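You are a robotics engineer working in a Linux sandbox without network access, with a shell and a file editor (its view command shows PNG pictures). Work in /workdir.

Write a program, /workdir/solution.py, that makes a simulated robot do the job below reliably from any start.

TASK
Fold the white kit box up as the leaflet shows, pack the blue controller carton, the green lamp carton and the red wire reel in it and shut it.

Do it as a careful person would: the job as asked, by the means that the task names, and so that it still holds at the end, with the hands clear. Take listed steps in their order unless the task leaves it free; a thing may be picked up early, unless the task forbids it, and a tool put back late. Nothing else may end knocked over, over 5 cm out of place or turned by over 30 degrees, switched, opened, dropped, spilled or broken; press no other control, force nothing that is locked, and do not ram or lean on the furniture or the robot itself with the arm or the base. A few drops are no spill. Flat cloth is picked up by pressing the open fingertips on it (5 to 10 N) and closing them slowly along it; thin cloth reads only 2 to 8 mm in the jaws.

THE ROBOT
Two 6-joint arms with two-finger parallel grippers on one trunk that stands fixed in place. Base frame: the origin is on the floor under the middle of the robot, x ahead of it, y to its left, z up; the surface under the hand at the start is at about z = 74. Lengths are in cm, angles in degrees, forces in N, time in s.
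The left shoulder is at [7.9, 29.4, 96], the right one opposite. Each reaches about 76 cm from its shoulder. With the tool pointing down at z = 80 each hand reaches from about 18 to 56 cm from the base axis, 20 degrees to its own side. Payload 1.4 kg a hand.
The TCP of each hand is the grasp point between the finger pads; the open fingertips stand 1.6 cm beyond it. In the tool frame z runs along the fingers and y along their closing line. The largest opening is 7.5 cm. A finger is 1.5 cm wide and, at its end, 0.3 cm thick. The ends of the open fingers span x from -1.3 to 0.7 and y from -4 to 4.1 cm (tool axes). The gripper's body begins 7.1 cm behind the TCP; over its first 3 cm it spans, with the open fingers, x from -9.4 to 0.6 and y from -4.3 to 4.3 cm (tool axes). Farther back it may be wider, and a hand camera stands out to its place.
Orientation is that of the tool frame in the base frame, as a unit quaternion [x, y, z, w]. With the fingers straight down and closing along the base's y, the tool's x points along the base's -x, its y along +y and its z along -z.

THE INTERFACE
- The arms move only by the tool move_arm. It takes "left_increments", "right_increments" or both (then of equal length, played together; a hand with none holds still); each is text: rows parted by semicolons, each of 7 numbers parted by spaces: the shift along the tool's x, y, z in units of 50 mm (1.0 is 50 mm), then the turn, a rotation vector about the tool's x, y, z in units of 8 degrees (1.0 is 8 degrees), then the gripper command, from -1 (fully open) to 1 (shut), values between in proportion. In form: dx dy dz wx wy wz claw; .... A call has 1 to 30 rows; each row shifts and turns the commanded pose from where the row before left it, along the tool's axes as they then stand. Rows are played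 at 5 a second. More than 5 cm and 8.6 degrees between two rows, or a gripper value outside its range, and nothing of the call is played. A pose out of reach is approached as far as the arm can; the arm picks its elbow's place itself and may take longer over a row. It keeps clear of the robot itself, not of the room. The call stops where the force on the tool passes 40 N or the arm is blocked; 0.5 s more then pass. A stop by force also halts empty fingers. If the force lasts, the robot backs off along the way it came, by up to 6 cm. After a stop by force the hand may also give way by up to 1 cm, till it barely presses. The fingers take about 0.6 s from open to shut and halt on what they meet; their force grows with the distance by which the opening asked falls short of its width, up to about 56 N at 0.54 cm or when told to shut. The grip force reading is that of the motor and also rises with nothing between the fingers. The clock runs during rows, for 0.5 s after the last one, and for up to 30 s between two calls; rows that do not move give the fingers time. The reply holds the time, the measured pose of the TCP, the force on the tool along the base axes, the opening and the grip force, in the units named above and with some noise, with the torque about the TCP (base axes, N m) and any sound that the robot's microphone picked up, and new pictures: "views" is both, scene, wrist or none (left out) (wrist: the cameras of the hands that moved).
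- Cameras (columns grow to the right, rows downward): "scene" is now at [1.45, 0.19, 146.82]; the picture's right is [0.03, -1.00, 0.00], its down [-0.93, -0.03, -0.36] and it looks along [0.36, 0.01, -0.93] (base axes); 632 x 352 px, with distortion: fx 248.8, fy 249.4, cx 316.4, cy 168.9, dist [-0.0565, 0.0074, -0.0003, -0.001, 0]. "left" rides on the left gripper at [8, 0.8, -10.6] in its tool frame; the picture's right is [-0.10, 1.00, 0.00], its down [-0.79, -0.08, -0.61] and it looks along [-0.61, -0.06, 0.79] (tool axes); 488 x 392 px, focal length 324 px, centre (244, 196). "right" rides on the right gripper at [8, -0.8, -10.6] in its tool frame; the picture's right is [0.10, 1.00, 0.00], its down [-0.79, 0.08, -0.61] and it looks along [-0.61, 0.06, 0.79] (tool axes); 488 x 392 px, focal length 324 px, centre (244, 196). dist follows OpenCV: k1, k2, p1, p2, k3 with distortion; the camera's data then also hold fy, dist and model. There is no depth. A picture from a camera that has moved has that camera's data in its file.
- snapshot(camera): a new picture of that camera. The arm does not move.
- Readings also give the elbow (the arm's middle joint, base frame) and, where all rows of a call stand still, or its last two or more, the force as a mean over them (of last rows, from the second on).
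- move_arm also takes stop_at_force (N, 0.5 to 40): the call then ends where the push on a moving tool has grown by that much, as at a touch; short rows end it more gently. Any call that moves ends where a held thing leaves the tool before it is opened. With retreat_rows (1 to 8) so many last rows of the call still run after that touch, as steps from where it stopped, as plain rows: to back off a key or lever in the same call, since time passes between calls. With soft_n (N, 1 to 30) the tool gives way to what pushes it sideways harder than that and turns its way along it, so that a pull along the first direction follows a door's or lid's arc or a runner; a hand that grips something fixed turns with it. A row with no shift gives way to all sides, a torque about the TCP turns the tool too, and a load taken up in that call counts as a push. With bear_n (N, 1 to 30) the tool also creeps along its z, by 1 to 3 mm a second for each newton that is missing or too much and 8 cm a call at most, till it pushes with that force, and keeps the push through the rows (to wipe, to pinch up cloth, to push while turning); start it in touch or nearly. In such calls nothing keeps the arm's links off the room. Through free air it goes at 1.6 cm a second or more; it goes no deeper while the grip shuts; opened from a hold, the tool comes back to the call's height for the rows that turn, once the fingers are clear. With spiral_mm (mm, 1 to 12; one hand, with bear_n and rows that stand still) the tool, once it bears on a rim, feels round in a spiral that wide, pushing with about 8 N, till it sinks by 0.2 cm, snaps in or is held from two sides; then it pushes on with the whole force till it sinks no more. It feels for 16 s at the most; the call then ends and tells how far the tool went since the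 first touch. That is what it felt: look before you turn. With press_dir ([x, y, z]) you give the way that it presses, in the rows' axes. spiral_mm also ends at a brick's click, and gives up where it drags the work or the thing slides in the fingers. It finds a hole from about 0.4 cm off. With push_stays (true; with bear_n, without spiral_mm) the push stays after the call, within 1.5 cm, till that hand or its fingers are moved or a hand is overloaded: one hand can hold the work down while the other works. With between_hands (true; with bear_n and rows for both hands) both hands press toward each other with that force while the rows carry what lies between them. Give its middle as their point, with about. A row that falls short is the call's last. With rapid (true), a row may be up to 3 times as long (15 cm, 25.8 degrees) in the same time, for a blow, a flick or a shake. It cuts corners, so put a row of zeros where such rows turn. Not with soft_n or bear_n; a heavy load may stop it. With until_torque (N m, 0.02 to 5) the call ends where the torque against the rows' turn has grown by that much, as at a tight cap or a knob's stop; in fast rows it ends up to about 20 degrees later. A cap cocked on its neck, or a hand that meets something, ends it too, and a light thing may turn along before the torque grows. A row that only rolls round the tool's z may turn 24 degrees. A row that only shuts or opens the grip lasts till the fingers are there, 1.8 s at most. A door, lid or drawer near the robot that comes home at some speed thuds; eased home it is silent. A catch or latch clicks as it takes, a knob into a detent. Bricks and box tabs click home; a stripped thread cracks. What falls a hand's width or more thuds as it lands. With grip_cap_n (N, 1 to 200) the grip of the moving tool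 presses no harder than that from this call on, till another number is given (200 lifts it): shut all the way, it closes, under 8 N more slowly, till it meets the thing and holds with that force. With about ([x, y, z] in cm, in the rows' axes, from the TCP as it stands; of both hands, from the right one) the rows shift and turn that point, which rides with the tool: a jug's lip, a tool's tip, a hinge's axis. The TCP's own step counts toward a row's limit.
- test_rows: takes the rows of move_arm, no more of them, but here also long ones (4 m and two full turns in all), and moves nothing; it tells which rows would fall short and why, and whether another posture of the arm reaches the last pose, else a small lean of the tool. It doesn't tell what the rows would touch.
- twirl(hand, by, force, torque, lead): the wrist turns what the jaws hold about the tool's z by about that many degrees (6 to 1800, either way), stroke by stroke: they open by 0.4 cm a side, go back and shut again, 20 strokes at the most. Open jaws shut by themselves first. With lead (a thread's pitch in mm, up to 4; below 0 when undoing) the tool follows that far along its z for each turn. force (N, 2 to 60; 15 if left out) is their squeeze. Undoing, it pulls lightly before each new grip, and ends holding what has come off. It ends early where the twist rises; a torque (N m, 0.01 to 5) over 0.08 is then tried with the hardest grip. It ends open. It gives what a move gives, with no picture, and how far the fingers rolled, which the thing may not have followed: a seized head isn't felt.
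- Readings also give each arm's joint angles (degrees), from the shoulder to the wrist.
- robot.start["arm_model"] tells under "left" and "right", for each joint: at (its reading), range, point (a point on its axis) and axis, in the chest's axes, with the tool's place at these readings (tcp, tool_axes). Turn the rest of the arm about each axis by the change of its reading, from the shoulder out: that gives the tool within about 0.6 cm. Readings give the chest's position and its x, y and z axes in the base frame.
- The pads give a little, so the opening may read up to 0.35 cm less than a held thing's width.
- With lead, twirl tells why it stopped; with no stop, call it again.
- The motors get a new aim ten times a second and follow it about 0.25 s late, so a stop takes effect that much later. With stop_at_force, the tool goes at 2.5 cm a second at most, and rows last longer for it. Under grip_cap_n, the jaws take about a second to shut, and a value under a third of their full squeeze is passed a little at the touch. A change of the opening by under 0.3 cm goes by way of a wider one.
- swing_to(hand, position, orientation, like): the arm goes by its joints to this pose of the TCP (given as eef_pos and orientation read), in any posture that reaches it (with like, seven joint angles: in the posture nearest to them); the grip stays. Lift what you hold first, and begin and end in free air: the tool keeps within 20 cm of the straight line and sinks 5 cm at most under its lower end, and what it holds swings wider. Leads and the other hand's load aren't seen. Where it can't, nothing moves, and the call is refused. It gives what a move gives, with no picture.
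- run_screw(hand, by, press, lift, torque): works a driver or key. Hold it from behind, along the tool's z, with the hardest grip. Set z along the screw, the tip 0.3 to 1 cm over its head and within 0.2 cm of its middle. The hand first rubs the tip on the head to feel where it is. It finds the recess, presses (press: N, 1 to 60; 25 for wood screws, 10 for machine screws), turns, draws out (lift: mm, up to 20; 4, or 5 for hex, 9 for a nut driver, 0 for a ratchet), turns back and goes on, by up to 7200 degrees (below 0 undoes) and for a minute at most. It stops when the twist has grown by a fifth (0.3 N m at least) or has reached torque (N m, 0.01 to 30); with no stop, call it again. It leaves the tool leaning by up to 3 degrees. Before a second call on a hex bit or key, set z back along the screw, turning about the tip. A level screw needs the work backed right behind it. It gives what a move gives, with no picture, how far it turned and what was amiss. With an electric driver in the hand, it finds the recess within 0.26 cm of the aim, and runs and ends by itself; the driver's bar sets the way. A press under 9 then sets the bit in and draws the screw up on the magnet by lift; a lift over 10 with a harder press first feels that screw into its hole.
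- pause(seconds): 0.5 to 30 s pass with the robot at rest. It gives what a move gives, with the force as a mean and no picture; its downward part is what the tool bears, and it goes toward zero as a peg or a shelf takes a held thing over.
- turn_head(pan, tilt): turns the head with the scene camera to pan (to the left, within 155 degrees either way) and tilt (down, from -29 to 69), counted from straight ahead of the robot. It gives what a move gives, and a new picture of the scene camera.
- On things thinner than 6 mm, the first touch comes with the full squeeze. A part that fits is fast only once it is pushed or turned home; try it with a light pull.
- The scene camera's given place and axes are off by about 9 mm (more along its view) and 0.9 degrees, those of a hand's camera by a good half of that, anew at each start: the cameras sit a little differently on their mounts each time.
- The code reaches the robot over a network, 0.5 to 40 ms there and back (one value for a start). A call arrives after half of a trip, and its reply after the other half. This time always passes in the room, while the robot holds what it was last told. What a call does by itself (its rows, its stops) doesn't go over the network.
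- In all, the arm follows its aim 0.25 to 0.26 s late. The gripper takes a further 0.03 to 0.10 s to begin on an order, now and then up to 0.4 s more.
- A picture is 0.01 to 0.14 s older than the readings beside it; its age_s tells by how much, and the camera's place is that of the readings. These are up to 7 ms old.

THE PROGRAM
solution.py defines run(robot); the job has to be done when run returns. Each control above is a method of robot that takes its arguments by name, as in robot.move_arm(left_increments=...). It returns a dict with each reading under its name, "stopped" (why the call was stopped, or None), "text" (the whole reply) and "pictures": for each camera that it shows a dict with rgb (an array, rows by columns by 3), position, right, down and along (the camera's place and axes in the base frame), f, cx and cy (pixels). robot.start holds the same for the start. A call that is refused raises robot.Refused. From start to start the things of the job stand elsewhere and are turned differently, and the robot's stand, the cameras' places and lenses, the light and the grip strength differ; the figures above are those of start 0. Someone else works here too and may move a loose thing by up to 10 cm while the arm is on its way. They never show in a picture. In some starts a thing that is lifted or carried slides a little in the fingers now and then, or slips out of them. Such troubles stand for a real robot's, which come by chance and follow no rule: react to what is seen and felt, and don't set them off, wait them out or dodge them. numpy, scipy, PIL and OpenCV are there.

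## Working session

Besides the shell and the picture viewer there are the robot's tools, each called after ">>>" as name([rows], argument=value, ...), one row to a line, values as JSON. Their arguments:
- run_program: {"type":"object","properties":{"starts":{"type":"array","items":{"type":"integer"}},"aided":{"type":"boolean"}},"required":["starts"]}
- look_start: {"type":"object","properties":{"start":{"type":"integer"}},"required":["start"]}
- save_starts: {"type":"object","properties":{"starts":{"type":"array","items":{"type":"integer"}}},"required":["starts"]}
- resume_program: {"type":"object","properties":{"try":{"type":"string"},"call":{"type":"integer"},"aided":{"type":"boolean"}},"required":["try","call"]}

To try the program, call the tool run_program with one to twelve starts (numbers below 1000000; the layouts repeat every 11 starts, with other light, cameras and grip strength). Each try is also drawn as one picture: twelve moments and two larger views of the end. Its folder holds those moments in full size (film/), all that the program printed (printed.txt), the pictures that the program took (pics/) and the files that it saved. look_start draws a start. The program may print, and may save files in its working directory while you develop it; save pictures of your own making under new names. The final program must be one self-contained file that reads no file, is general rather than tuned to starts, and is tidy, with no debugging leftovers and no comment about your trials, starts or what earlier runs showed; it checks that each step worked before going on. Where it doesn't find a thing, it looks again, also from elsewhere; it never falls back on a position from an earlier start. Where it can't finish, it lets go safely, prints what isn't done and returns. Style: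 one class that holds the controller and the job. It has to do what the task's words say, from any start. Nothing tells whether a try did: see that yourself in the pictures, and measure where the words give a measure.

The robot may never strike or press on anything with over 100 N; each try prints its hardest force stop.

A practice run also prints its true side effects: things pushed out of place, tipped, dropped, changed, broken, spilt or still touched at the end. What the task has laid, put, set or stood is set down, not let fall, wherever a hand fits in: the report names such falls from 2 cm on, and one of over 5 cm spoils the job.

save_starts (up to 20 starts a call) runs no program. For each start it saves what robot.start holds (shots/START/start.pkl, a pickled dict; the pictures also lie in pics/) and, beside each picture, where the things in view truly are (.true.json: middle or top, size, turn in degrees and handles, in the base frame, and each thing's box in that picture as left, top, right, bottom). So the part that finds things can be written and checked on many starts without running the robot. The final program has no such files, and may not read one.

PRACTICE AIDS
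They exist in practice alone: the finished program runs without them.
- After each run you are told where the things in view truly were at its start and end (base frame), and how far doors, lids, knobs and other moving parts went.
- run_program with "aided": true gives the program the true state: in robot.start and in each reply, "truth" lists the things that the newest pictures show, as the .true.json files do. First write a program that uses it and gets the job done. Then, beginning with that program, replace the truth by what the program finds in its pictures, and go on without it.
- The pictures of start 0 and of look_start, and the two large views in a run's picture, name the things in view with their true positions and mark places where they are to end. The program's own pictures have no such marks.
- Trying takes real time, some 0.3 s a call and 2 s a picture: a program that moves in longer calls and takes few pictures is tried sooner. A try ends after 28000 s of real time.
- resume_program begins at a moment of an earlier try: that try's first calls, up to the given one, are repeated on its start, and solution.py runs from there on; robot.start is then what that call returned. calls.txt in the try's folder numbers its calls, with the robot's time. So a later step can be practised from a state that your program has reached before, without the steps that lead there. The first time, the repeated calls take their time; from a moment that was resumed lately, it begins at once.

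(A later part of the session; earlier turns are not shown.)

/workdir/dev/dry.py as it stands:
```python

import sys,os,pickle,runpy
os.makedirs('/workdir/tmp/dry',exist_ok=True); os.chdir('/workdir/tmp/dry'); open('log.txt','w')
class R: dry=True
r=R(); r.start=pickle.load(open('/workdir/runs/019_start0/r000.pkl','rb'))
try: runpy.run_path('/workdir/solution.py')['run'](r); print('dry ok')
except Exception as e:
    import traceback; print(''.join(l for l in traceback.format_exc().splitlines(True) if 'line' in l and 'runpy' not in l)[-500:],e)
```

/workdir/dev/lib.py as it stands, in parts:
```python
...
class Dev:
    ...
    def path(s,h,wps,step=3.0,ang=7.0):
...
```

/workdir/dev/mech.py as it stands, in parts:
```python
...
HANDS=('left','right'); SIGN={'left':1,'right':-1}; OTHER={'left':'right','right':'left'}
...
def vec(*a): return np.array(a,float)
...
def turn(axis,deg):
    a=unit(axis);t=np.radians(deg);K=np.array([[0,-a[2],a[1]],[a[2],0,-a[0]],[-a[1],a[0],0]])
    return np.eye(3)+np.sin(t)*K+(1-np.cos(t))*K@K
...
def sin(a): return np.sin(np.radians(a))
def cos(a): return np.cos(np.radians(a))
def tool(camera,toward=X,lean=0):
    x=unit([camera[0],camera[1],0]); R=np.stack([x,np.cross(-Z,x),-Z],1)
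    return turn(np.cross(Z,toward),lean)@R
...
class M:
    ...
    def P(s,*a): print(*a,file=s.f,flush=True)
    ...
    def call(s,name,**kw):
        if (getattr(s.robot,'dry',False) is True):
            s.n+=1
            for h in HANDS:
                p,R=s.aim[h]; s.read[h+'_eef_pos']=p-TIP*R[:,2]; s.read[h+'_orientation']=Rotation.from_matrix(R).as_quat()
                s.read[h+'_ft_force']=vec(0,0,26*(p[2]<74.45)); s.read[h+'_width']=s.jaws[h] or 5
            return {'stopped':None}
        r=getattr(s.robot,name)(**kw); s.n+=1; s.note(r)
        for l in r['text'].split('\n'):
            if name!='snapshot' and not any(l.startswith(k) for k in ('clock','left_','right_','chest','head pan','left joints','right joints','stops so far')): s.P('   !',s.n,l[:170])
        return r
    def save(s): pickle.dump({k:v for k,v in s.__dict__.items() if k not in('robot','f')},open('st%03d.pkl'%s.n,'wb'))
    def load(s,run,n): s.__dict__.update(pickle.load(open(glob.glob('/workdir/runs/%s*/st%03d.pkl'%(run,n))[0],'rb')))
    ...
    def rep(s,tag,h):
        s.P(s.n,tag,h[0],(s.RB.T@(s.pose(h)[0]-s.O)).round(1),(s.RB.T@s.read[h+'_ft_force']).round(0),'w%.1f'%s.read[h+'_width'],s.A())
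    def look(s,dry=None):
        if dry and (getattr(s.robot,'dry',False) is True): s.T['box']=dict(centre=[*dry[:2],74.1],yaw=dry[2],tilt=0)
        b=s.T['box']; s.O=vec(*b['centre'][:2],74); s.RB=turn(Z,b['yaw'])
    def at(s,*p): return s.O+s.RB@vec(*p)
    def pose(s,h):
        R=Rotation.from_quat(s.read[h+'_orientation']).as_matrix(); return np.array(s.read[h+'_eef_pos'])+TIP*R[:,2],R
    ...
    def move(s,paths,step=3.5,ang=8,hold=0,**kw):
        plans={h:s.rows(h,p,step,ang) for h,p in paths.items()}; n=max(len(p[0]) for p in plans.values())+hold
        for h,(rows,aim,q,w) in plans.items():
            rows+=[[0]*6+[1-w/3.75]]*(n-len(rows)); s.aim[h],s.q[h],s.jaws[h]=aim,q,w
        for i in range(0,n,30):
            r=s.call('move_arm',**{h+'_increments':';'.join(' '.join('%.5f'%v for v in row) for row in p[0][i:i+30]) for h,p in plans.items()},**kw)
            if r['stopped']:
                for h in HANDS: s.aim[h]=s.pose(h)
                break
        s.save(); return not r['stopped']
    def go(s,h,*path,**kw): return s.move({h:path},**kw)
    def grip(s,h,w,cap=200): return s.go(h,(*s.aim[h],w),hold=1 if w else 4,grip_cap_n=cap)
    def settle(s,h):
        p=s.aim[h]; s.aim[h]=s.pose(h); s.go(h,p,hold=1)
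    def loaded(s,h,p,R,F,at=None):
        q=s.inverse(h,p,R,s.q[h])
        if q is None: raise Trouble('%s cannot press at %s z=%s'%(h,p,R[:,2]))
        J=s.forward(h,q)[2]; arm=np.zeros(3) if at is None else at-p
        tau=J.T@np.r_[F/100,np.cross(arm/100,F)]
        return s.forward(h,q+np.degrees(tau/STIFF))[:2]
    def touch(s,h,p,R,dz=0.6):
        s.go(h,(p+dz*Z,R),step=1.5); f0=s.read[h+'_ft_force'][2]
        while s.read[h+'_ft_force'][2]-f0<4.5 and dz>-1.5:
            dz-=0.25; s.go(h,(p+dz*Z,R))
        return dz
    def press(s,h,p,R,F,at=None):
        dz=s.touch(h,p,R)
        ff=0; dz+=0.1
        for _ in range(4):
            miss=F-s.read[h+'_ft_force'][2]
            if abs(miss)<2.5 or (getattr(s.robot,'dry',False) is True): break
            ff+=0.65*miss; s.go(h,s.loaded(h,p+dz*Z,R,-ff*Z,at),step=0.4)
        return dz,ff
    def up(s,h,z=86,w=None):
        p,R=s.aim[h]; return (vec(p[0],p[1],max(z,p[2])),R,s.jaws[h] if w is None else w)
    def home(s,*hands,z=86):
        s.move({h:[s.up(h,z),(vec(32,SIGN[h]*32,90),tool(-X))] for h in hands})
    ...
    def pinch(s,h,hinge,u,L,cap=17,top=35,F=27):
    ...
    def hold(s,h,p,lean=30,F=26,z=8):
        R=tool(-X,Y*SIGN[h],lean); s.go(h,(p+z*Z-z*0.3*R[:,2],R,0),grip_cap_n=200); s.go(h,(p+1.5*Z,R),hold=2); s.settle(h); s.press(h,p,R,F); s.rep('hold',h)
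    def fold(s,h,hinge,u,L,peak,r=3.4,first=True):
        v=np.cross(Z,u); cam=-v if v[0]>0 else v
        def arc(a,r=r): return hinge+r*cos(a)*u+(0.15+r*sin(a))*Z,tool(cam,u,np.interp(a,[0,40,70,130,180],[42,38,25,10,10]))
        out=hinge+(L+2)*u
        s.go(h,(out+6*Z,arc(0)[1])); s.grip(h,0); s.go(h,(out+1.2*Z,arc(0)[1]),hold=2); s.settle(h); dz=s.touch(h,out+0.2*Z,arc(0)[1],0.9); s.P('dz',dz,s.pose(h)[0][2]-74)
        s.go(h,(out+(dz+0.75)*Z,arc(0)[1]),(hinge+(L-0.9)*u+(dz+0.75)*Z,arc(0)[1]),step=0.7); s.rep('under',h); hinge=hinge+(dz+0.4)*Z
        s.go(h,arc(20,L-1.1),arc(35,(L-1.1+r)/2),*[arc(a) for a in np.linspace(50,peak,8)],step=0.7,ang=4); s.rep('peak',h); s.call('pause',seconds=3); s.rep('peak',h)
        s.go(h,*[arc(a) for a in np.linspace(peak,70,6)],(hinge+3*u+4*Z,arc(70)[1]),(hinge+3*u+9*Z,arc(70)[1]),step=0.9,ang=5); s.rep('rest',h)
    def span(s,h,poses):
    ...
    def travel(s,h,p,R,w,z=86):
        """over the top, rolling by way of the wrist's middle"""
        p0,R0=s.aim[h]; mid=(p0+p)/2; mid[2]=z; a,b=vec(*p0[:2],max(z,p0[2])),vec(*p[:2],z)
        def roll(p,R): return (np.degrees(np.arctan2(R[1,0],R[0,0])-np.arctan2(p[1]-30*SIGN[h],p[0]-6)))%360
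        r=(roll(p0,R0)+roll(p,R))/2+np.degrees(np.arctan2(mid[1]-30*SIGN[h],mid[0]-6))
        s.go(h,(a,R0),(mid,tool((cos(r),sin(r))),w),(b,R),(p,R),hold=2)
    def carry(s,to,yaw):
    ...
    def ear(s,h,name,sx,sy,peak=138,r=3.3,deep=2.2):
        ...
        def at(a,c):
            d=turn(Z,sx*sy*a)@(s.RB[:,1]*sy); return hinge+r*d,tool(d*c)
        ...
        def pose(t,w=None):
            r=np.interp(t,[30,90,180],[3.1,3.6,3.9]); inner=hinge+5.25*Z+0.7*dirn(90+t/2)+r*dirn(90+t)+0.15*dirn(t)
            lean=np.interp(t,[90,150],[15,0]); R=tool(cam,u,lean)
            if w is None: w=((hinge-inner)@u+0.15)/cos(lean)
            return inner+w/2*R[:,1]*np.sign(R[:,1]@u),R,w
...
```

View /workdir/tmp/a.png

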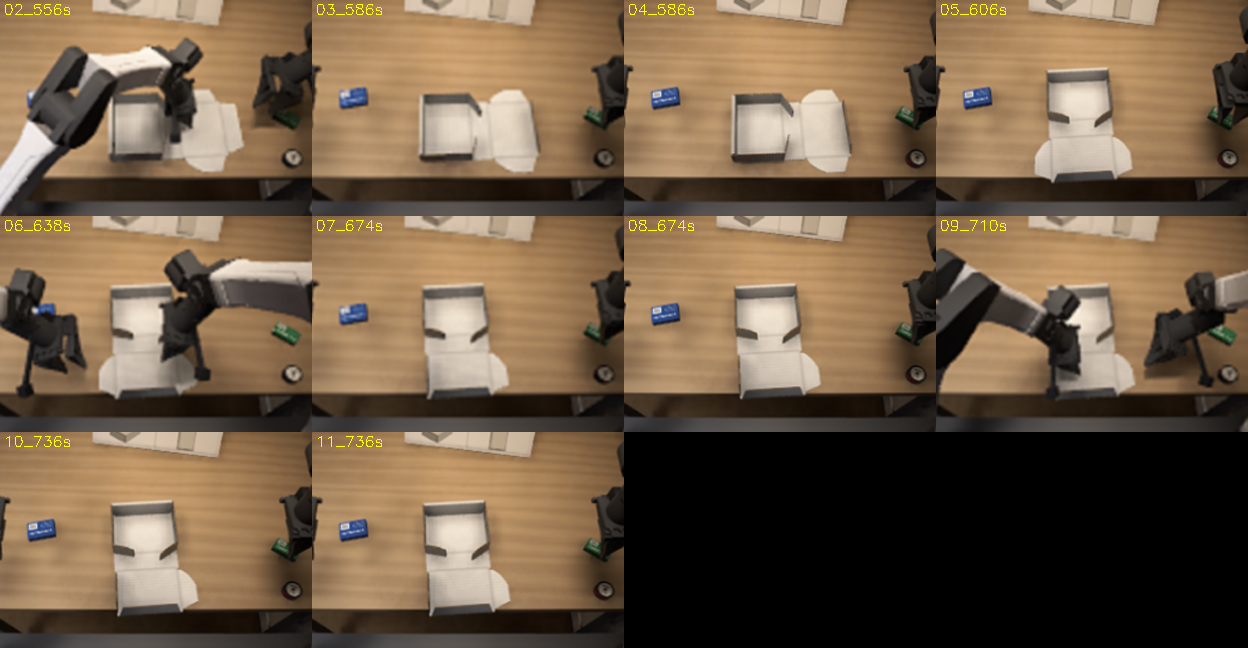

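```bash
cd /workdir
cat > solution.py <<'E'
import sys; sys.path.insert(0,'/workdir/dev')
from mech import *
def pack(s,h,name,to,along):
    t=s.T[name]; c=vec(*t['centre'][:2],74); best=None
    for k in (1,-1):
        cam=turn(Z,t['yaw'])@X*k if name!='red' else -X
        for k2 in (1,-1):
            a=[(c+z*Z,tool(cam)) for z in (8,0.5,8)]; b=[(to+z*Z,tool(along*k2)) for z in (9,0.8)]
            n=s.span(h,a)+s.span(h,b)
            if best is None or n>best[0]: best=n,a,b
    n,a,b=best; s.P(name,n)
    s.travel(h,*a[0],7.5,z=83); s.settle(h); s.go(h,a[1]); s.go(h,(*a[1],0),hold=5,grip_cap_n=12); w=s.read[h+'_width']
    s.travel(h,*b[0],0,z=83); s.settle(h); s.go(h,b[1],step=1.5,hold=2); s.rep('down',h); s.grip(h,w+1.0); s.go(h,s.up(h,83)); s.P(s.RB.T@(s.T[name]['centre']-s.O),s.T[name]['yaw'])
def run(robot):
    s=M(robot); s.load('036',466); s.n=467; s.show=['LB','RB','BW','LID','FL','LW','RW']
    s.look((48,0,90))
    for h,sx in (('right',-1),):
        u=s.RB[:,0]*sx; o=OTHER[h]
        for _ in range(3):
            if s.pinch(h,s.at(8.2*sx,19.2,0),u,3.95): break
            s.look()
        s.look(); s.go(h,(s.at(17*sx,18.5,8),tool(-X,u,30)))
        s.hold(o,s.at(-1*sx,18,0.3),lean=25)
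        s.fold(h,s.at(8.2*sx,18.5,0),u,3.95,165,r=2.8)
        p,R=s.aim[o]; s.go(o,(p+2*Z,R),(p+9*Z-2*u,R)); s.home('left','right'); s.call('snapshot',camera='scene'); s.rep('done',h); s.look()
    h=s.carry((37,3),-180); s.travel(h,vec(32,32*SIGN[h],90),tool(-X),0); s.call('snapshot',camera='scene'); s.look((37,3,-180))
    s.hold('left',s.at(0,-2,0.3),F=18,lean=18)
    s.ear('right','LB',-1,1,peak=147); s.ear('right','RB',1,1,peak=147)
    s.travel('right',vec(32,-32,90),tool(-X),0); s.home('left'); s.call('snapshot',camera='scene'); s.save(); s.look(); s.P('EARS DONE',s.n)
    pack(s,'left','blue',s.at(-4.3,0.5,0),s.RB[:,1]); s.travel('left',vec(32,32,90),tool(-X),0)
    pack(s,'right','green',s.at(3.1,-2.1,0),s.RB[:,0])
    pack(s,'right','red',s.at(3.5,3.0,0),s.RB[:,1]); s.travel('right',vec(32,-32,90),tool(-X),0); s.call('snapshot',camera='scene'); s.save()
E
timeout 200 python3 dev/dry.py; cat tmp/dry/log.txt | grep -E 'carry|^blue|^green|^red'
```

```text
dry ok
carry 13 right (-1, 0, 1, 15)
blue 5
green 5
red 5
```

>>> resume_program(try="036_start0", call=467, aided=true)

```text
start 0: the program ran to its end; ended at 943 s after 116 calls; force stops 1, the hardest at 53 N; side effects: none; picture: runs/037_start0/film.png
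truly, at the start (base frame, cm): white kit box middle [41.4, 5.3, 74.1], turned -72.0 degrees; blue controller carton middle [48.2, 29.4, 74.9], turned 101.0 degrees; white kit box inside top [41.6, 5.4, 74.3], turned -72.0 degrees; green lamp carton middle [53.8, -11.6, 74.9], turned 55.0 degrees; red wire reel middle [38.1, -16.1, 74.9], turned -119.0 degrees; white kit box left side middle [38.0, 16.0, 74.1], turned to -0.0 degrees (shut 90.0, open 0.0); white kit box left front ear middle [29.2, 13.2, 74.1], turned to -0.0 degrees (shut 90.0, open 0.0); white kit box left back ear middle [46.8, 18.8, 74.1], turned to 0.0 degrees (shut 90.0, open 0.0); white kit box front wall middle [32.6, 2.5, 74.1], turned to -0.0 degrees (shut 90.0, open 0.0); white kit box wall top middle [29.9, 1.7, 74.1], turned to -0.0 degrees (shut 90.0, open 0.0); white kit box back wall middle [50.2, 8.1, 74.1], turned to -0.0 degrees (shut 90.0, open 0.0); white kit box inner wall middle [27.1, 0.8, 74.1], turned to -0.0 degrees (shut 90.0, open 0.0); white kit box left lid wing middle [55.7, 20.4, 74.1], turned to 0.0 degrees (shut 90.0, open 0.0); white kit box lid middle [58.5, 10.7, 74.1], turned to -0.0 degrees (shut 90.0, open 0.0); white kit box right side middle [44.8, -5.4, 74.1], turned to -0.0 degrees (shut 90.0, open 0.0); white kit box right front ear middle [36.0, -8.2, 74.1], turned to -0.0 degrees (shut 90.0, open 0.0)
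truly, at the end (base frame, cm): white kit box middle [37.9, 1.8, 74.1], turned 179.0 degrees; blue controller carton middle [42.0, 1.3, 75.2], turned 90.0 degrees; white kit box inside top [37.9, 1.7, 74.3], turned 179.0 degrees; green lamp carton middle [45.2, -43.3, 74.9], turned 38.0 degrees; red wire reel middle [34.2, -2.0, 75.2], turned -30.0 degrees; white kit box lid flap middle [37.7, -21.9, 76.2], turned to 99.5 degrees (shut 90.0, open 0.0); white kit box right lid wing middle [29.6, -16.3, 76.0], turned to 91.3 degrees (shut 90.0, open 0.0); white kit box lid middle [37.8, -16.1, 74.1], turned to -0.0 degrees (shut 90.0, open 0.0); white kit box left lid wing middle [47.0, -16.5, 75.7], turned to 56.3 degrees (shut 90.0, open 0.0); white kit box wall top middle [38.0, 8.2, 79.2], turned to 90.8 degrees (shut 90.0, open 0.0); white kit box front wall middle [38.0, 8.5, 76.7], turned to 89.4 degrees (shut 90.0, open 0.0); white kit box inner wall middle [38.0, 7.8, 76.7], turned to 88.4 degrees (shut 90.0, open 0.0); white kit box right back ear middle [31.7, -5.9, 76.7], turned to 59.4 degrees (shut 90.0, open 0.0); white kit box back wall middle [37.9, -7.4, 74.1], turned to 0.0 degrees (shut 90.0, open 0.0); white kit box left back ear middle [43.8, -5.0, 76.7], turned to 79.7 degrees (shut 90.0, open 0.0); white kit box right side middle [29.3, 1.9, 76.7], turned to 90.8 degrees (shut 90.0, open 0.0)
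truly, parts that move: white kit box left side turns from 90 (shut) to 0 (open) degrees: -0 at the start, -0 to 90.3 on the way, 89.3 at the end; white kit box left front ear turns from 90 (shut) to 0 (open) degrees: -0 at the start, -0 to -0 on the way, -0 at the end; white kit box left back ear turns from 90 (shut) to 0 (open) degrees: 0 at the start, 0 to 138 on the way, 79.7 at the end; white kit box front wall turns from 90 (shut) to 0 (open) degrees: -0 at the start, -0 to 89.4 on the way, 89.4 at the end; white kit box wall top turns from 90 (shut) to 0 (open) degrees: -0 at the start, -0 to 91.2 on the way, 90.8 at the end; white kit box back wall turns from 90 (shut) to 0 (open) degrees: -0 at the start, -0.5 to 0.3 on the way, 0 at the end; white kit box inner wall turns from 90 (shut) to 0 (open) degrees: -0 at the start, -0 to 88.4 on the way, 88.4 at the end; white kit box left lid wing turns from 90 (shut) to 0 (open) degrees: 0 at the start, 0 to 100.2 on the way, 56.3 at the end
```

```bash
cd /workdir; cat runs/037_start0/log.txt; RUN=037 python3 dev/sheet.py 'film/0[2-9]*.png,film/1*.png' 4 1.0 crop=200,80,510,260
```

```text
475 press r [-10.6  19.6  -0.1] [ 3. -3. 25.] w5.4 box 48.1 0.2 74.2 y94 t0 LB=57 RB=75 LW=5 RW=91 FL=100
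476 pinch r [-10.3  19.7  -0.1] [-0. -3. 24.] w4.1 box 48.0 0.0 74.2 y94 t0 LB=57 RB=75 LW=5 RW=91 FL=100
486 rolled r [-9.5 19.6  1.1] [-1.  1. 19.] w3.9 box 48.0 0.0 74.2 y94 t0 LB=57 RB=75 LW=44 RW=91 FL=100
488 free r [-10.6  19.6   5.8] [-0. -3. -0.] w5.4 box 48.1 0.0 74.2 y94 t0 LB=57 RB=75 LW=20 RW=91 FL=100
497 hold l [ 1.2 18.2  0.3] [ 7. -2. 25.] w0.0 box 48.1 0.0 74.2 y94 t0 LB=57 RB=75 LW=20 RW=91 FL=100
dz -0.6 -0.07835614822987225
509 under r [-11.3  18.8   0. ] [-4. -2.  1.] w0.0 box 48.1 0.0 74.2 y94 t0 LB=57 RB=75 LW=20 RW=91 FL=100
510 peak r [-7.6 19.1  0.6] [-10.   2.   6.] w0.0 box 48.1 0.0 74.2 y94 t0 LB=57 RB=75 LW=100 RW=91 FL=100
511 peak r [-7.6 19.2  0.6] [-9.  1.  6.] w0.0 box 48.1 0.0 74.2 y94 t0 LB=57 RB=75 LW=100 RW=91 FL=100
512 rest r [-11.3  18.2   8.6] [ 1.  1. -1.] w0.0 box 48.1 0.0 74.2 y94 t0 LB=57 RB=75 LW=56 RW=91 FL=100
515 done r [-30.7  18.2  15.9] [ 1. -1. -1.] w0.0 box 48.0 0.1 74.2 y94 t0 LB=57 RB=75 LW=56 RW=91 FL=100
carry 13 right (-1, 0, 1, 15)
522 carried r [3.3 1.3 8.4] [-0.  1. -0.] w3.0 box 37.9 2.0 74.2 y179 t0 LB=58 RB=74 LW=56 RW=91
532 hold l [ 0.1 -2.   0.3] [-0. -3. 17.] w0.0 box 37.9 2.0 74.1 y179 t0 LB=58 LW=56 RW=91 FL=100
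536 ear 1 r [-5.6  8.   2.9] [-4. -5.  4.] w0.3 box 37.9 2.0 74.1 y179 t0 LB=56 LW=56 RW=91 FL=100
538 peak 147 r [-6.4  3.3  2.9] [-1. -4.  3.] w0.4 box 37.9 1.9 74.1 y179 t0 LB=138 LW=56 RW=91 FL=100
541 rest r [-5.5  6.4  7.4] [-0. -0. -1.] w2.1 box 37.9 1.9 74.1 y179 t0 LB=80 LW=56 RW=91 FL=100
545 ear -1 r [5.3 6.9 2.8] [-2. -1.  3.] w0.3 box 37.9 1.9 74.1 y179 t0 LB=80 LW=56 RW=91 FL=100
   ! 546 right hand out of reach, approached as far as the arm can: row 9 (row 9: the arm would meet the other arm; short by 0.3 cm and 4.0 degrees)
547 peak 147 r [5.3 5.2 2.8] [3. 1. 3.] w0.3 box 37.9 1.9 74.1 y179 t0 LB=80 LW=56 RW=91 FL=100
550 rest r [6.2 8.4 7.5] [-1.  1. -2.] w2.1 box 37.9 1.8 74.1 y179 t0 LB=80 LW=56 RW=91 FL=100
   ! 551 right hand out of reach, approached as far as the arm can: row 8 (row 8: the arm would meet the robot's body; short by 1.9 cm and 0.0 degrees)
EARS DONE 553
blue 5
560 down l [-4.2  0.2  1. ] [ 3. -3.  2.] w5.1 box 37.8 1.8 74.1 y179 t0 LB=80 RB=59 LW=56 RW=91
[-4.21  0.43  1.2 ] 90.0
green 5
   ! 564 stopped in row 5 (right hand): the force on the tool passed its limit at 53 N (the readings are from after the stop) (hand on the robot's body); the commanded pose is now
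570 down r [ 3.5 -2.1  0.9] [-0. -0.  1.] w0.0 box 37.9 1.8 74.1 y179 t0 LB=80 RB=59 LW=56 RW=91
[-8.19 44.96  0.9 ] 38.0
red 5
579 down r [3.7 3.2 0.9] [1. 1. 4.] w4.7 box 37.9 1.8 74.1 y179 t0 LB=80 RB=59 LW=56 RW=91
[3.53 3.86 1.2 ] -30.0
```

View /workdir/tmp/a.png

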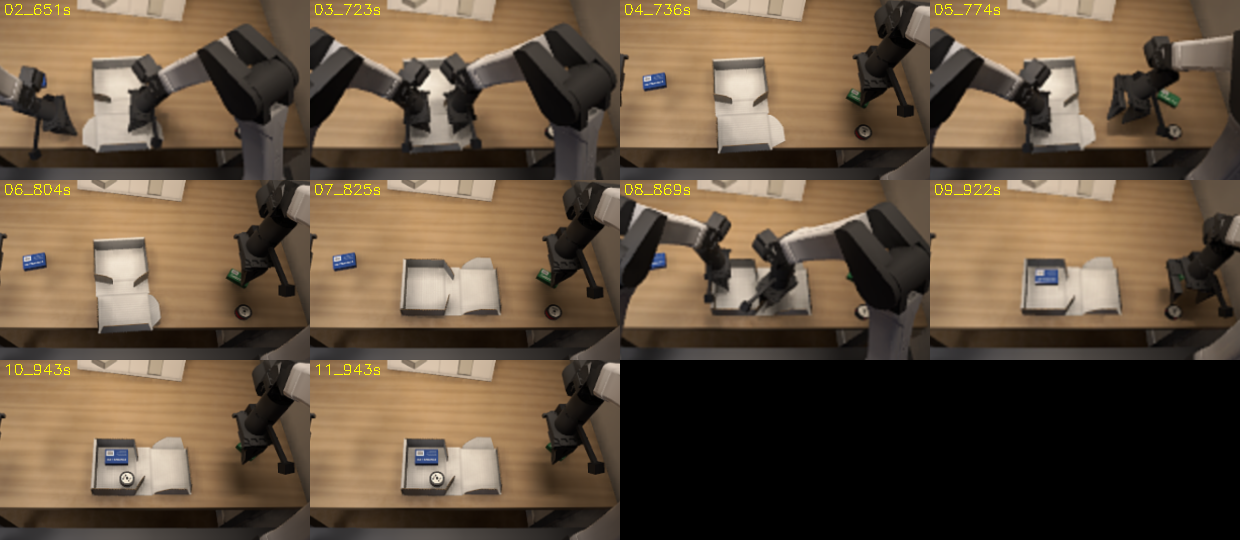

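```bash
cd /workdir; grep -nE '^ *(55[01]|56[2-6])' runs/037_start0/calls.txt | cut -c1-900; python3 - <<'E'
import pickle,numpy as np
np.set_printoptions(precision=2,suppress=True)
for n in (550,551,552,562,563,564,565,566):
    try: d=pickle.load(open('/workdir/runs/037_start0/st%d.pkl'%n,'rb'))
    except Exception as e: print(n,'-'); continue
    r=d['read']; print(n,r['right_eef_pos'],r['right_joint angles'],r['right_elbow'],d['q']['right'],d['aim']['right'][1][:,0])
    if n in (551,564): print(r['text'][:700])
E
```

```text
550:550 869.5 s move_arm
551:551 871.7 s move_arm
562:562 892.8 s move_arm
563:563 896.7 s move_arm
564:564 898.2 s move_arm
565:565 899.1 s move_arm
566:566 901.6 s move_arm
550 [31.54, -6.3, 83.13] [35.7, 24.2, 0.0, 110.4, 44.3, 90.1, 85.2] [16.39, -22.51, 120.09] [39.26 33.97 93.8  52.22 89.99 44.23] [-1.    0.09  0.  ]
551 [17.93, -19.66, 87.43] [25.9, -19.4, 0.0, 145.1, 54.0, 90.2, 70.0] [-0.09, -32.92, 120.9] [ -3.77   8.88 109.7   61.41  89.99  -3.76] [-1.  0.  0.]
clock: 871.7
left_eef_pos: [37.86, 4.39, 75.81]
left_orientation: [-0.001, 0.987, -0.163, -0.002]
left_ft_force: [0.3, 3.0, 16.8]
left_torque: [0.09, -0.13, -0.05]
left_width: 0.0
left_grasp_force: 39.2
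left_joint angles: [29.1, 45.2, 0.0, 97.3, 28.4, 73.5, 30.6]
left_elbow: [24.1, 19.9, 114.6]
right_eef_pos: [17.93, -19.66, 87.43]
right_orientation: [0.375, 0.927, 0.001, 0.002]
right_ft_force: [1.1, 1.1, 0.6]
right_torque: [0.07, -0.03, 0.01]
right_width: 0.0
right_grasp_force: 43.5
right_joint angles: [25.9, -19.4, 0.0, 145.1, 54.0, 90.2, 70.0]
right_elbow: [-0.09, -32.92, 120.9]
right hand out of reach, approached as far as the arm can: row 8 (row 8: the arm would meet the robot's body; s
552 [17.92, -19.74, 87.4] [25.7, -19.4, 0.0, 145.1, 54.0, 90.2, 69.7] [-0.09, -32.92, 120.9] [ -3.77   8.88 109.7   61.41  89.99  -3.76] [-1.  0.  0.]
562 [17.9, -19.76, 87.39] [25.7, -19.4, 0.0, 145.2, 54.1, 90.2, 69.7] [-0.09, -32.92, 120.9] [ -3.77   8.88 109.7   61.41  89.99  -3.76] [-1.  0.  0.]
563 [17.9, -19.76, 87.39] [25.7, -19.5, 0.0, 145.2, 54.1, 90.2, 69.7] [-0.09, -32.92, 120.9] [ -3.77   8.88 109.7   61.41  89.99  -3.76] [-1.  0.  0.]
564 [19.82, -20.13, 86.55] [18.4, -22.3, 0.0, 149.6, 48.0, 87.6, 78.6] [-1.64, -32.49, 120.38] [-21.37  26.47 105.71  47.82  90.   103.63] [-0.5   0.87  0.02]
clock: 898.2
left_eef_pos: [31.94, 32.38, 91.86]
left_orientation: [0.002, 1.0, 0.008, -0.002]
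left_ft_force: [0.7, 0.3, -0.5]
left_torque: [-0.02, -0.02, 0.01]
left_width: 0.0
left_grasp_force: 38.5
left_joint angles: [-4.0, 8.8, 0.0, 109.3, 62.1, 90.9, -4.2]
left_elbow: [12.01, 30.4, 122.1]
right_eef_pos: [19.82, -20.13, 86.55]
right_orientation: [0.5, 0.865, 0.045, 0.012]
right_ft_force: [1.2, 1.0, -1.2]
right_torque: [-0.03, -0.1, 0.0]
right_width: 7.47
right_grasp_force: 0.1
right_joint angles: [18.4, -22.3, 0.0, 149.6, 48.0, 87.6, 78.6]
right_elbow: [-1.64, -32.49, 120.38]
right joints allow a turn about the tool's z of: [40.0, -70.0]
chest position: [-0.0, 0.0, 96.0]
chest axes: [[1.0
565 [19.71, -20.07, 86.62] [18.5, -22.4, 0.0, 149.5, 48.1, 87.3, 77.6] [-1.6, -32.6, 120.42] [ 18.42 -22.32 149.56  47.98  87.61  78.58] [-0.5   0.87  0.02]
566 [41.25, -38.23, 75.75] [-20.2, 36.5, 0.0, 111.1, 34.4, 89.6, 101.1] [22.61, -36.07, 117.21] [-21.37  36.01 110.82  33.16  90.   103.63] [0.57 0.82 0.  ]
```

```bash
cd /workdir; python3 - <<'E'
import pickle
d=pickle.load(open('/workdir/runs/037_start0/st546.pkl','rb')); print(d['read']['text'][-520:]); print(d['read'].keys())
p='/workdir/dev/mech.py'; t=open(p).read()
t=t.replace("""            if r['stopped']:
                for h in HANDS: s.aim[h]=s.pose(h)
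                break
        s.save(); return not r['stopped']""","""            bad=r['stopped'] or 'out of reach' in r.get('text','')
            if bad:
                for h in HANDS: s.aim[h]=s.pose(h); s.q[h]=np.array(s.read[h+'_joint angles'])[JOINTS]
                break
        s.save(); return not bad""")
t+='''    def follow(s,h,steps,tag='',tol=0.45,**kw):
        bias=getattr(s,'bias',np.zeros(3))
        for k,(p,R,F) in enumerate(steps):
            want=p+0.08*F*[1,1,0]
            for _ in range(4):
                s.go(h,s.loaded(h,want+bias,R,F),step=0.7,ang=4,**kw); err=(want-s.pose(h)[0])*[1,1,0]
                if getattr(s.robot,'dry',False) is True: break
                bias=bias+0.8*err*min(1,2/np.linalg.norm(err)); s.rep(tag+' %d e=%s'%(k,(s.RB.T@err)[:2].round(1)),h)
                if np.linalg.norm(err)<tol+0.3: break
        s.bias=bias
    def fold2(s,h,hinge,u,L,peak,r=3.0,T=18):
        v=np.cross(Z,u); cam=-v if v[0]>0 else v
        def arc(a,r=r): return hinge+r*cos(a)*u+(0.15+r*sin(a))*Z+0.3*(sin(a)*u-cos(a)*Z)*(a>30),tool(cam,u,np.interp(a,[0,40,70,130,180],[42,38,25,10,10])),T/r*(cos(a)*Z-sin(a)*u)
        out=hinge+(L+2)*u
        s.go(h,(out+6*Z,arc(0)[1])); s.grip(h,0); s.go(h,(out+1.2*Z,arc(0)[1]),hold=2); s.settle(h); dz=s.touch(h,out+0.2*Z,arc(0)[1],0.9); s.P('dz',dz,s.pose(h)[0][2]-74)
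        s.go(h,(out+(dz+0.75)*Z,arc(0)[1]),(hinge+(L-0.9)*u+(dz+0.75)*Z,arc(0)[1]),step=0.7); s.rep('under',h); hinge=hinge+(dz+0.5)*Z
        s.go(h,arc(20,L-1.1)[:2],step=0.7); s.bias=np.zeros(3)
        s.follow(h,[arc(a) for a in np.linspace(40,peak,7)],'arc'); s.call('pause',seconds=3); s.rep('peak',h)
        s.go(h,*[arc(a)[:2] for a in np.linspace(peak,70,6)],(hinge+3*u+4*Z,arc(70)[1]),(hinge+3*u+9*Z,arc(70)[1]),step=0.9,ang=5); s.rep('rest',h)
    def pack(s,h,name,to,along):
        t=s.T[name]; c=vec(*t['centre'][:2],74); best=None
        for k in (1,-1):
            cam=turn(Z,t['yaw'])@X*k if name!='red' else -X
            for k2 in (1,-1):
                a=[(c+z*Z,tool(cam)) for z in (8,0.5,8)]; b=[(to+z*Z,tool(along*k2)) for z in (9,0.8)]
                n=s.span(h,a)+s.span(h,b)
                if best is None or n>best[0]: best=n,a,b
        n,a,b=best; s.P(name,n)
        s.travel(h,*a[0],7.5,z=83); s.settle(h); s.go(h,a[1]); s.go(h,(*a[1],0),hold=5,grip_cap_n=12); w=s.read[h+'_width']
        s.travel(h,*b[0],0,z=83); s.settle(h); s.go(h,b[1],step=1.5,hold=2); s.rep('down',h); s.grip(h,w+1.0); s.go(h,s.up(h,83)); s.P(s.RB.T@(s.T[name]['centre']-s.O),s.T[name]['yaw'])
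'''
open(p,'w').write(t)
E
cat > solution.py <<'E'
import sys; sys.path.insert(0,'/workdir/dev')
from mech import *
def run(robot):
    s=M(robot); s.load('037',497); s.show=['LB','RB','BW','LID','FL','LW','RW']
    h,sx,o='right',-1,'left'; u=s.RB[:,0]*sx
    s.fold2(h,s.at(8.2*sx,18.5,0),u,3.95,165)
    p,R=s.aim[o]; s.go(o,(p+2*Z,R),(p+9*Z-2*u,R)); s.home('left','right'); s.call('snapshot',camera='scene'); s.rep('done',h); s.look()
    h=s.carry((37,3),-180); s.travel(h,vec(32,32*SIGN[h],90),tool(-X),0); s.call('snapshot',camera='scene'); s.look((37,3,-180))
    s.hold('left',s.at(0,-1,0.3),F=18,lean=30)
    s.ear('right','LB',-1,1,peak=155); s.ear('right','RB',1,1,peak=155)
    s.travel('right',vec(32,-32,90),tool(-X),0); p,R=s.aim['left']; s.go('left',(p-9*R[:,2],R)); s.home('left'); s.call('snapshot',camera='scene'); s.save(); s.look(); s.P('EARS DONE',s.n)
    s.pack('left','blue',s.at(-4.3,0.5,0),s.RB[:,1]); s.travel('left',vec(32,32,90),tool(-X),0)
    s.pack('right','green',s.at(3.1,-2.1,0),s.RB[:,0])
    s.pack('right','red',s.at(3.5,3.0,0),s.RB[:,1]); s.travel('right',vec(32,-32,90),tool(-X),0); s.call('snapshot',camera='scene'); s.save()
E
timeout 200 python3 dev/dry.py
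```

```text
, 0.0, 1.9]
right_torque: [-0.05, 0.0, -0.08]
right_width: 0.26
right_grasp_force: 18.6
right_joint angles: [41.8, 42.3, 0.0, 92.8, 44.5, 89.8, 31.7]
right_elbow: [20.71, -16.79, 115.5]
right hand out of reach, approached as far as the arm can: row 9 (row 9: the arm would meet the other arm; short by 0.3 cm and 4.0 degrees)
right joints allow a turn about the tool's z of: [90.0, 0.0]
chest position: [-0.02, 0.0, 96.0]
chest axes: [[1.0, 0.0, 0.0002], [0.0, 1.0, 0.0], [-0.0002, 0.0, 1.0]]
head pan, tilt: [0.0, 65.1]
dict_keys(['stopped', 'text', 'clock', 'left_eef_pos', 'left_orientation', 'left_ft_force', 'left_torque', 'left_width', 'left_grasp_force', 'left_joint angles', 'left_elbow', 'right_eef_pos', 'right_orientation', 'right_ft_force', 'right_torque', 'right_width', 'right_grasp_force', 'right_joint angles', 'right_elbow', 'chest position', 'chest axes', 'head pan, tilt', "left joints allow a turn about the tool's z of", "right joints allow a turn about the tool's z of", 'left_mean force', 'right_mean force', 'taken', 'heard', 'stopped in row 3 (right hand)', 'right hand out of reach, approached as far as the arm can'])
dry ok
```

```bash
cd /workdir; python3 - <<'E'
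p='/workdir/dev/mech.py'; t=open(p).read()
t=t.replace("""                for h in HANDS: s.aim[h]=s.pose(h); s.q[h]""","""                for h in (HANDS if r['stopped'] else plans): s.aim[h]=s.pose(h); s.q[h]""")
open(p,'w').write(t)
E
```

```text
(no output)
```

>>> resume_program(try="037_start0", call=497, aided=true)

```text
start 0: the program ran to its end; ended at 947 s after 95 calls; force stops 0; side effects: none; picture: runs/038_start0/film.png
truly, at the start (base frame, cm): white kit box middle [41.4, 5.3, 74.1], turned -72.0 degrees; blue controller carton middle [48.2, 29.4, 74.9], turned 101.0 degrees; white kit box inside top [41.6, 5.4, 74.3], turned -72.0 degrees; green lamp carton middle [53.8, -11.6, 74.9], turned 55.0 degrees; red wire reel middle [38.1, -16.1, 74.9], turned -119.0 degrees; white kit box left side middle [38.0, 16.0, 74.1], turned to -0.0 degrees (shut 90.0, open 0.0); white kit box left front ear middle [29.2, 13.2, 74.1], turned to -0.0 degrees (shut 90.0, open 0.0); white kit box left back ear middle [46.8, 18.8, 74.1], turned to 0.0 degrees (shut 90.0, open 0.0); white kit box front wall middle [32.6, 2.5, 74.1], turned to -0.0 degrees (shut 90.0, open 0.0); white kit box wall top middle [29.9, 1.7, 74.1], turned to -0.0 degrees (shut 90.0, open 0.0); white kit box back wall middle [50.2, 8.1, 74.1], turned to -0.0 degrees (shut 90.0, open 0.0); white kit box inner wall middle [27.1, 0.8, 74.1], turned to -0.0 degrees (shut 90.0, open 0.0); white kit box left lid wing middle [55.7, 20.4, 74.1], turned to 0.0 degrees (shut 90.0, open 0.0); white kit box lid middle [58.5, 10.7, 74.1], turned to -0.0 degrees (shut 90.0, open 0.0); white kit box right side middle [44.8, -5.4, 74.1], turned to -0.0 degrees (shut 90.0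, open 0.0); white kit box right front ear middle [36.0, -8.2, 74.1], turned to -0.0 degrees (shut 90.0, open 0.0)
truly, at the end (base frame, cm): white kit box middle [37.9, 3.3, 74.1], turned -179.0 degrees; blue controller carton middle [42.1, 2.8, 75.2], turned 93.0 degrees; white kit box inside top [37.9, 3.1, 74.3], turned -179.0 degrees; green lamp carton middle [35.2, 4.3, 75.2], turned -178.0 degrees; red wire reel middle [34.4, -0.7, 75.2], turned -28.0 degrees; white kit box lid flap middle [38.3, -20.5, 76.2], turned to 99.5 degrees (shut 90.0, open 0.0); white kit box right lid wing middle [30.0, -15.1, 76.0], turned to 91.3 degrees (shut 90.0, open 0.0); white kit box lid middle [38.2, -14.7, 74.2], turned to 0.0 degrees (shut 90.0, open 0.0); white kit box wall top middle [37.8, 9.6, 79.2], turned to 91.0 degrees (shut 90.0, open 0.0); white kit box left lid wing middle [46.4, -14.8, 76.0], turned to 88.8 degrees (shut 90.0, open 0.0); white kit box front wall middle [37.8, 9.9, 76.7], turned to 89.4 degrees (shut 90.0, open 0.0); white kit box inner wall middle [37.8, 9.2, 76.7], turned to 88.2 degrees (shut 90.0, open 0.0); white kit box right back ear middle [32.1, -3.9, 76.7], turned to 75.0 degrees (shut 90.0, open 0.0); white kit box back wall middle [38.0, -6.0, 74.1], turned to 0.0 degrees (shut 90.0, open 0.0); white kit box right side middle [29.2, 3.1, 76.7], turned to 89.4 degrees (shut 90.0, open 0.0); white kit box left back ear middle [43.8, -3.4, 76.7], turned to 80.6 degrees (shut 90.0, open 0.0)
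truly, parts that move: white kit box left side turns from 90 (shut) to 0 (open) degrees: -0 at the start, -0 to 90.2 on the way, 89.3 at the end; white kit box left front ear turns from 90 (shut) to 0 (open) degrees: -0 at the start, -0 to -0 on the way, -0 at the end; white kit box left back ear turns from 90 (shut) to 0 (open) degrees: 0 at the start, 0 to 140.1 on the way, 80.6 at the end; white kit box front wall turns from 90 (shut) to 0 (open) degrees: -0 at the start, -0 to 89.5 on the way, 89.4 at the end; white kit box wall top turns from 90 (shut) to 0 (open) degrees: -0 at the start, -0 to 91.1 on the way, 91 at the end; white kit box back wall turns from 90 (shut) to 0 (open) degrees: -0 at the start, -0.1 to 0.1 on the way, 0 at the end; white kit box inner wall turns from 90 (shut) to 0 (open) degrees: -0 at the start, -0 to 88.3 on the way, 88.2 at the end; white kit box left lid wing turns from 90 (shut) to 0 (open) degrees: 0 at the start, 0 to 156.2 on the way, 88.8 at the end
```

```bash
cd /workdir; cat runs/038_start0/log.txt; ls runs/038_start0/st* | tail -1
```

```text
dz -0.6 -0.07542083469641625
509 under r [-11.3  18.9   0. ] [-5. -2.  0.] w0.0 box 48.1 0.0 74.2 y94 t0 LB=57 RB=75 LW=20 RW=91 FL=100
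511 arc 0 e=[-0.4 -0.3] r [-10.   18.8   2. ] [-3.  1. -4.] w0.0 box 48.1 0.0 74.2 y94 t0 LB=57 RB=75 LW=51 RW=91 FL=100
512 arc 1 e=[-0.5 -0. ] r [-9.  18.5  2.9] [-4.  1. -4.] w0.0 box 48.1 0.0 74.2 y94 t0 LB=57 RB=75 LW=70 RW=91 FL=100
513 arc 2 e=[-0.2  0.2] r [-8.2 18.3  3.3] [-3.  1. -2.] w0.0 box 48.1 0.0 74.2 y94 t0 LB=57 RB=75 LW=85 RW=91 FL=100
514 arc 3 e=[-0.1  0.2] r [-7.2 18.3  3.3] [-3.  1. -1.] w0.0 box 48.1 0.0 74.2 y94 t0 LB=57 RB=75 LW=101 RW=91 FL=100
515 arc 4 e=[0.1 0.3] r [-6.5 18.2  3. ] [-4.  2.  3.] w0.0 box 48.1 0.0 74.2 y94 t0 LB=57 RB=75 LW=116 RW=91 FL=100
516 arc 5 e=[ 0.3 -0. ] r [-6.  18.5  2.2] [-4.  2.  4.] w0.0 box 48.1 0.0 74.2 y94 t0 LB=57 RB=75 LW=131 RW=91 FL=100
517 arc 6 e=[ 0.3 -0.2] r [-5.6 18.7  1.2] [-1.  1.  4.] w0.0 box 48.1 0.0 74.2 y94 t0 LB=57 RB=75 LW=156 RW=91 FL=100
518 peak r [-5.6 18.6  1.2] [-0. -1.  6.] w0.0 box 48.1 0.0 74.2 y94 t0 LB=57 RB=75 LW=156 RW=91 FL=100
519 rest r [-11.3  18.3   8.6] [ 1.  1. -2.] w0.0 box 48.1 0.0 74.2 y94 t0 LB=57 RB=75 LW=89 RW=91 FL=100
522 done r [-30.8  18.1  15.4] [ 0.  2. -1.] w0.0 box 48.0 0.1 74.2 y94 t0 LB=57 RB=75 LW=89 RW=91 FL=100
carry 13 right (-1, 0, 1, 15)
529 carried r [3.4 1.4 8.3] [ 0. -1. -1.] w3.0 box 37.7 2.3 74.1 y179 t0 LB=58 RB=74 LW=89 RW=91
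540 hold l [-0.5 -0.8  0.4] [ 6. -0. 18.] w0.0 box 37.7 2.3 74.2 y179 t0 LB=58 RB=74 LW=89 FL=100
544 ear 1 r [-5.6  8.   2.8] [ 3. -1.  1.] w0.3 box 37.8 2.3 74.1 y179 t0 LB=57 RB=74 LW=89 FL=100
546 peak 155 r [-6.6  3.   2.9] [ 4. -2.  2.] w0.6 box 37.8 2.3 74.1 y179 t0 LB=140 RB=74 LW=89 RW=91
549 rest r [-5.3  6.   7.3] [ 0.  0. -0.] w2.1 box 37.9 2.3 74.1 y179 t0 LB=81 RB=74 LW=89 RW=91
553 ear -1 r [5.1 6.8 2.8] [ 0. -1.  1.] w0.3 box 37.9 2.3 74.1 y179 t0 LB=81 RB=74 RW=91 FL=100
   ! 554 right hand out of reach, approached as far as the arm can: row 11 (row 11: the arm would meet the other arm; short by 0.2 cm and 3.0 degrees)
555 peak 155 r [5.5 4.1 2.8] [3. 2. 2.] w0.3 box 37.9 2.3 74.1 y179 t0 LB=81 RB=116 LW=89 RW=91
   ! 556 right hand out of reach, approached as far as the arm can: row 1 (row 1: the arm would meet the other arm; short by 0.4 cm and 8.0 degrees)
   ! 558 right hand out of reach, approached as far as the arm can: row 1 (row 1: the arm would meet the other arm; short by 1.9 cm and 0.0 degrees)
558 rest r [5.2 5.1 3.3] [-3. -1. -1.] w2.1 box 37.9 2.3 74.1 y179 t0 LB=81 RB=93 LW=89 RW=91
EARS DONE 562
blue 5
569 down l [-4.3  0.3  1.1] [ 1. -1.  1.] w5.1 box 37.7 3.3 74.2 y-179 t0 LB=81 RB=75 LW=89 FL=100
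[-4.39  0.58  1.2 ] 93.0
green 5
579 down r [ 3.2 -1.8  0.9] [0. 0. 1.] w3.7 box 37.9 3.3 74.1 y-179 t0 LB=81 RB=75 LW=89 RW=91
[ 2.48 -1.04  1.2 ] -178.0
red 5
588 down r [3.6 3.  1. ] [1. 0. 1.] w4.7 box 37.9 3.3 74.1 y-179 t0 LB=81 RB=75 LW=89 RW=91
[3.37 3.94 1.2 ] -28.0
runs/038_start0/st592.pkl
```

```bash
cd /workdir; cat > solution.py <<'E'
import sys; sys.path.insert(0,'/workdir/dev')
from mech import *
def run(robot):
    s=M(robot); s.load('038',592); s.n=593; s.show=['LB','RB','BW','LID','FL','LW','RW']
    s.look(); u=s.RB[:,1]; h='right'; cam=-X if False else s.RB[:,0]
    s.hold('left',s.at(-3,2.5,2.1),lean=42,F=15,z=9)
    H=s.at(0,6.65,0.15)
    def dirn(a): return cos(a)*u+sin(a)*Z
    def flap(a): return H+17.0*dirn(a)+2.0*dirn(a+90),tool(cam,u,-5-0.55*a)
    p,R=flap(0); s.go(h,(p+7*Z,R,3.5),(p+3.5*Z,R),hold=1); s.settle(h); s.go(h,(p,R)); s.grip(h,0,15); s.rep('flap',h)
    s.go(h,*[flap(a) for a in np.linspace(0,36,7)],step=1.2); s.call('pause',seconds=1.5); s.rep('lifted',h)
    s.go(h,*[flap(a) for a in np.linspace(36,13,4)],step=1.2); s.grip(h,3); p,R=s.aim[h]; s.go(h,(p-5*R[:,2],R),(s.at(0,30,11),tool(cam,u,42))); s.grip(h,0); s.rep('free',h)
    def arc(t,r,lean):
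        b=min(t,90); n=dirn(t+90); return H+5.1*dirn(b)+r*dirn(t)-0.3*n,tool(cam,u,lean),20/(r+5.1*(t<=90))*n
    s.go(h,(s.at(0,27,1.2),tool(cam,u,42)),(s.at(0,22.8,1.2),tool(cam,u,42)),step=2); s.rep('under',h); s.bias=np.zeros(3)
    s.follow(h,[arc(*a) for a in ((12,11,42),(24,11,42),(36,11,42),(48,11,42),(60,10.5,42),(72,9,40),(82,7.5,38),(90,6.5,35),(100,6,30),(112,6,25),(124,6,20),(133,6,15))],'arc')
    s.call('snapshot',camera='scene'); s.call('snapshot',camera='right'); s.save()
    p,R=s.aim['left']; s.go('left',(s.pose('left')[0]+0.8*Z,R),(s.at(-3,-10,12),R),step=1.5); s.rep('holder off',h); s.home('left')
    s.follow(h,[arc(*a) for a in ((142,6,15),(150,6.5,12),(158,7,10),(165,7.5,10),(171,8,10),(176,8.5,10),(180,9,10))],'shut')
    s.call('snapshot',camera='scene'); s.save()
    s.press(h,s.at(0,-2.5,5.4),tool(cam,u,10),20); s.rep('pressed',h); s.call('pause',seconds=2); s.go(h,s.up(h,88),step=1); s.rep('off',h); s.home(h); s.call('pause',seconds=10); s.call('snapshot',camera='scene'); s.rep('end',h)
E
timeout 200 python3 dev/dry.py
```

```text
dry ok
```

>>> resume_program(try="038_start0", call=593, aided=true)

```text
refused: call: 1 to 592 in that try
```

```bash
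cd /workdir; tail -3 runs/038_start0/calls.txt; sed -i 's/s.n=593/s.n=592/' solution.py
```

```text
590 942.8 s move_arm
591 946.7 s move_arm
592 946.7 s snapshot
```

>>> resume_program(try="038_start0", call=592, aided=true)

```text
start 0: the program ran to its end; ended at 1036 s after 61 calls; force stops 0; side effects: none; picture: runs/039_start0/film.png
truly, at the start (base frame, cm): white kit box middle [41.4, 5.3, 74.1], turned -72.0 degrees; blue controller carton middle [48.2, 29.4, 74.9], turned 101.0 degrees; white kit box inside top [41.6, 5.4, 74.3], turned -72.0 degrees; green lamp carton middle [53.8, -11.6, 74.9], turned 55.0 degrees; red wire reel middle [38.1, -16.1, 74.9], turned -119.0 degrees; white kit box left side middle [38.0, 16.0, 74.1], turned to -0.0 degrees (shut 90.0, open 0.0); white kit box left front ear middle [29.2, 13.2, 74.1], turned to -0.0 degrees (shut 90.0, open 0.0); white kit box left back ear middle [46.8, 18.8, 74.1], turned to 0.0 degrees (shut 90.0, open 0.0); white kit box front wall middle [32.6, 2.5, 74.1], turned to -0.0 degrees (shut 90.0, open 0.0); white kit box wall top middle [29.9, 1.7, 74.1], turned to -0.0 degrees (shut 90.0, open 0.0); white kit box back wall middle [50.2, 8.1, 74.1], turned to -0.0 degrees (shut 90.0, open 0.0); white kit box inner wall middle [27.1, 0.8, 74.1], turned to -0.0 degrees (shut 90.0, open 0.0); white kit box left lid wing middle [55.7, 20.4, 74.1], turned to 0.0 degrees (shut 90.0, open 0.0); white kit box lid middle [58.5, 10.7, 74.1], turned to -0.0 degrees (shut 90.0, open 0.0); white kit box right side middle [44.8, -5.4, 74.1], turned to -0.0 degrees (shut 90.0, open 0.0); white kit box right front ear middle [36.0, -8.2, 74.1], turned to -0.0 degrees (shut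 90.0, open 0.0)
truly, at the end (base frame, cm): white kit box middle [38.1, 3.2, 74.1], turned 180.0 degrees; blue controller carton middle [42.3, 2.7, 75.2], turned 91.0 degrees; white kit box inside top [38.1, 3.0, 74.3], turned 180.0 degrees; green lamp carton middle [35.4, 4.3, 75.2], turned -179.0 degrees; red wire reel middle [34.5, -0.7, 75.2], turned -29.0 degrees; white kit box lid flap middle [38.0, -18.3, 81.7], turned to 94.1 degrees (shut 90.0, open 0.0); white kit box right lid wing middle [29.9, -13.4, 78.9], turned to 91.2 degrees (shut 90.0, open 0.0); white kit box lid middle [38.0, -14.0, 77.1], turned to 28.2 degrees (shut 90.0, open 0.0); white kit box wall top middle [38.1, 9.5, 79.2], turned to 90.9 degrees (shut 90.0, open 0.0); white kit box left lid wing middle [46.3, -13.4, 78.9], turned to 88.7 degrees (shut 90.0, open 0.0); white kit box inner wall middle [38.1, 9.1, 76.7], turned to 88.3 degrees (shut 90.0, open 0.0); white kit box right back ear middle [32.1, -3.9, 76.7], turned to 75.1 degrees (shut 90.0, open 0.0); white kit box back wall middle [38.0, -6.1, 74.1], turned to 0.0 degrees (shut 90.0, open 0.0); white kit box right side middle [29.4, 3.2, 76.7], turned to 89.3 degrees (shut 90.0, open 0.0); white kit box left back ear middle [43.9, -3.6, 76.7], turned to 80.5 degrees (shut 90.0, open 0.0); white kit box left side middle [46.8, 3.1, 76.7], turned to 89.3 degrees (shut 90.0, open 0.0)
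truly, parts that move: white kit box left side turns from 90 (shut) to 0 (open) degrees: -0 at the start, -0 to 90.2 on the way, 89.3 at the end; white kit box left front ear turns from 90 (shut) to 0 (open) degrees: -0 at the start, -0 to -0 on the way, -0 at the end; white kit box left back ear turns from 90 (shut) to 0 (open) degrees: 0 at the start, 0 to 140.1 on the way, 80.5 at the end; white kit box front wall turns from 90 (shut) to 0 (open) degrees: -0 at the start, -0 to 89.5 on the way, 89.4 at the end; white kit box wall top turns from 90 (shut) to 0 (open) degrees: -0 at the start, -0 to 91.1 on the way, 90.9 at the end; white kit box back wall turns from 90 (shut) to 0 (open) degrees: -0 at the start, -0.1 to 12.9 on the way, 0 at the end; white kit box inner wall turns from 90 (shut) to 0 (open) degrees: -0 at the start, -0 to 88.3 on the way, 88.3 at the end; white kit box left lid wing turns from 90 (shut) to 0 (open) degrees: 0 at the start, 0 to 156.2 on the way, 88.7 at the end
```

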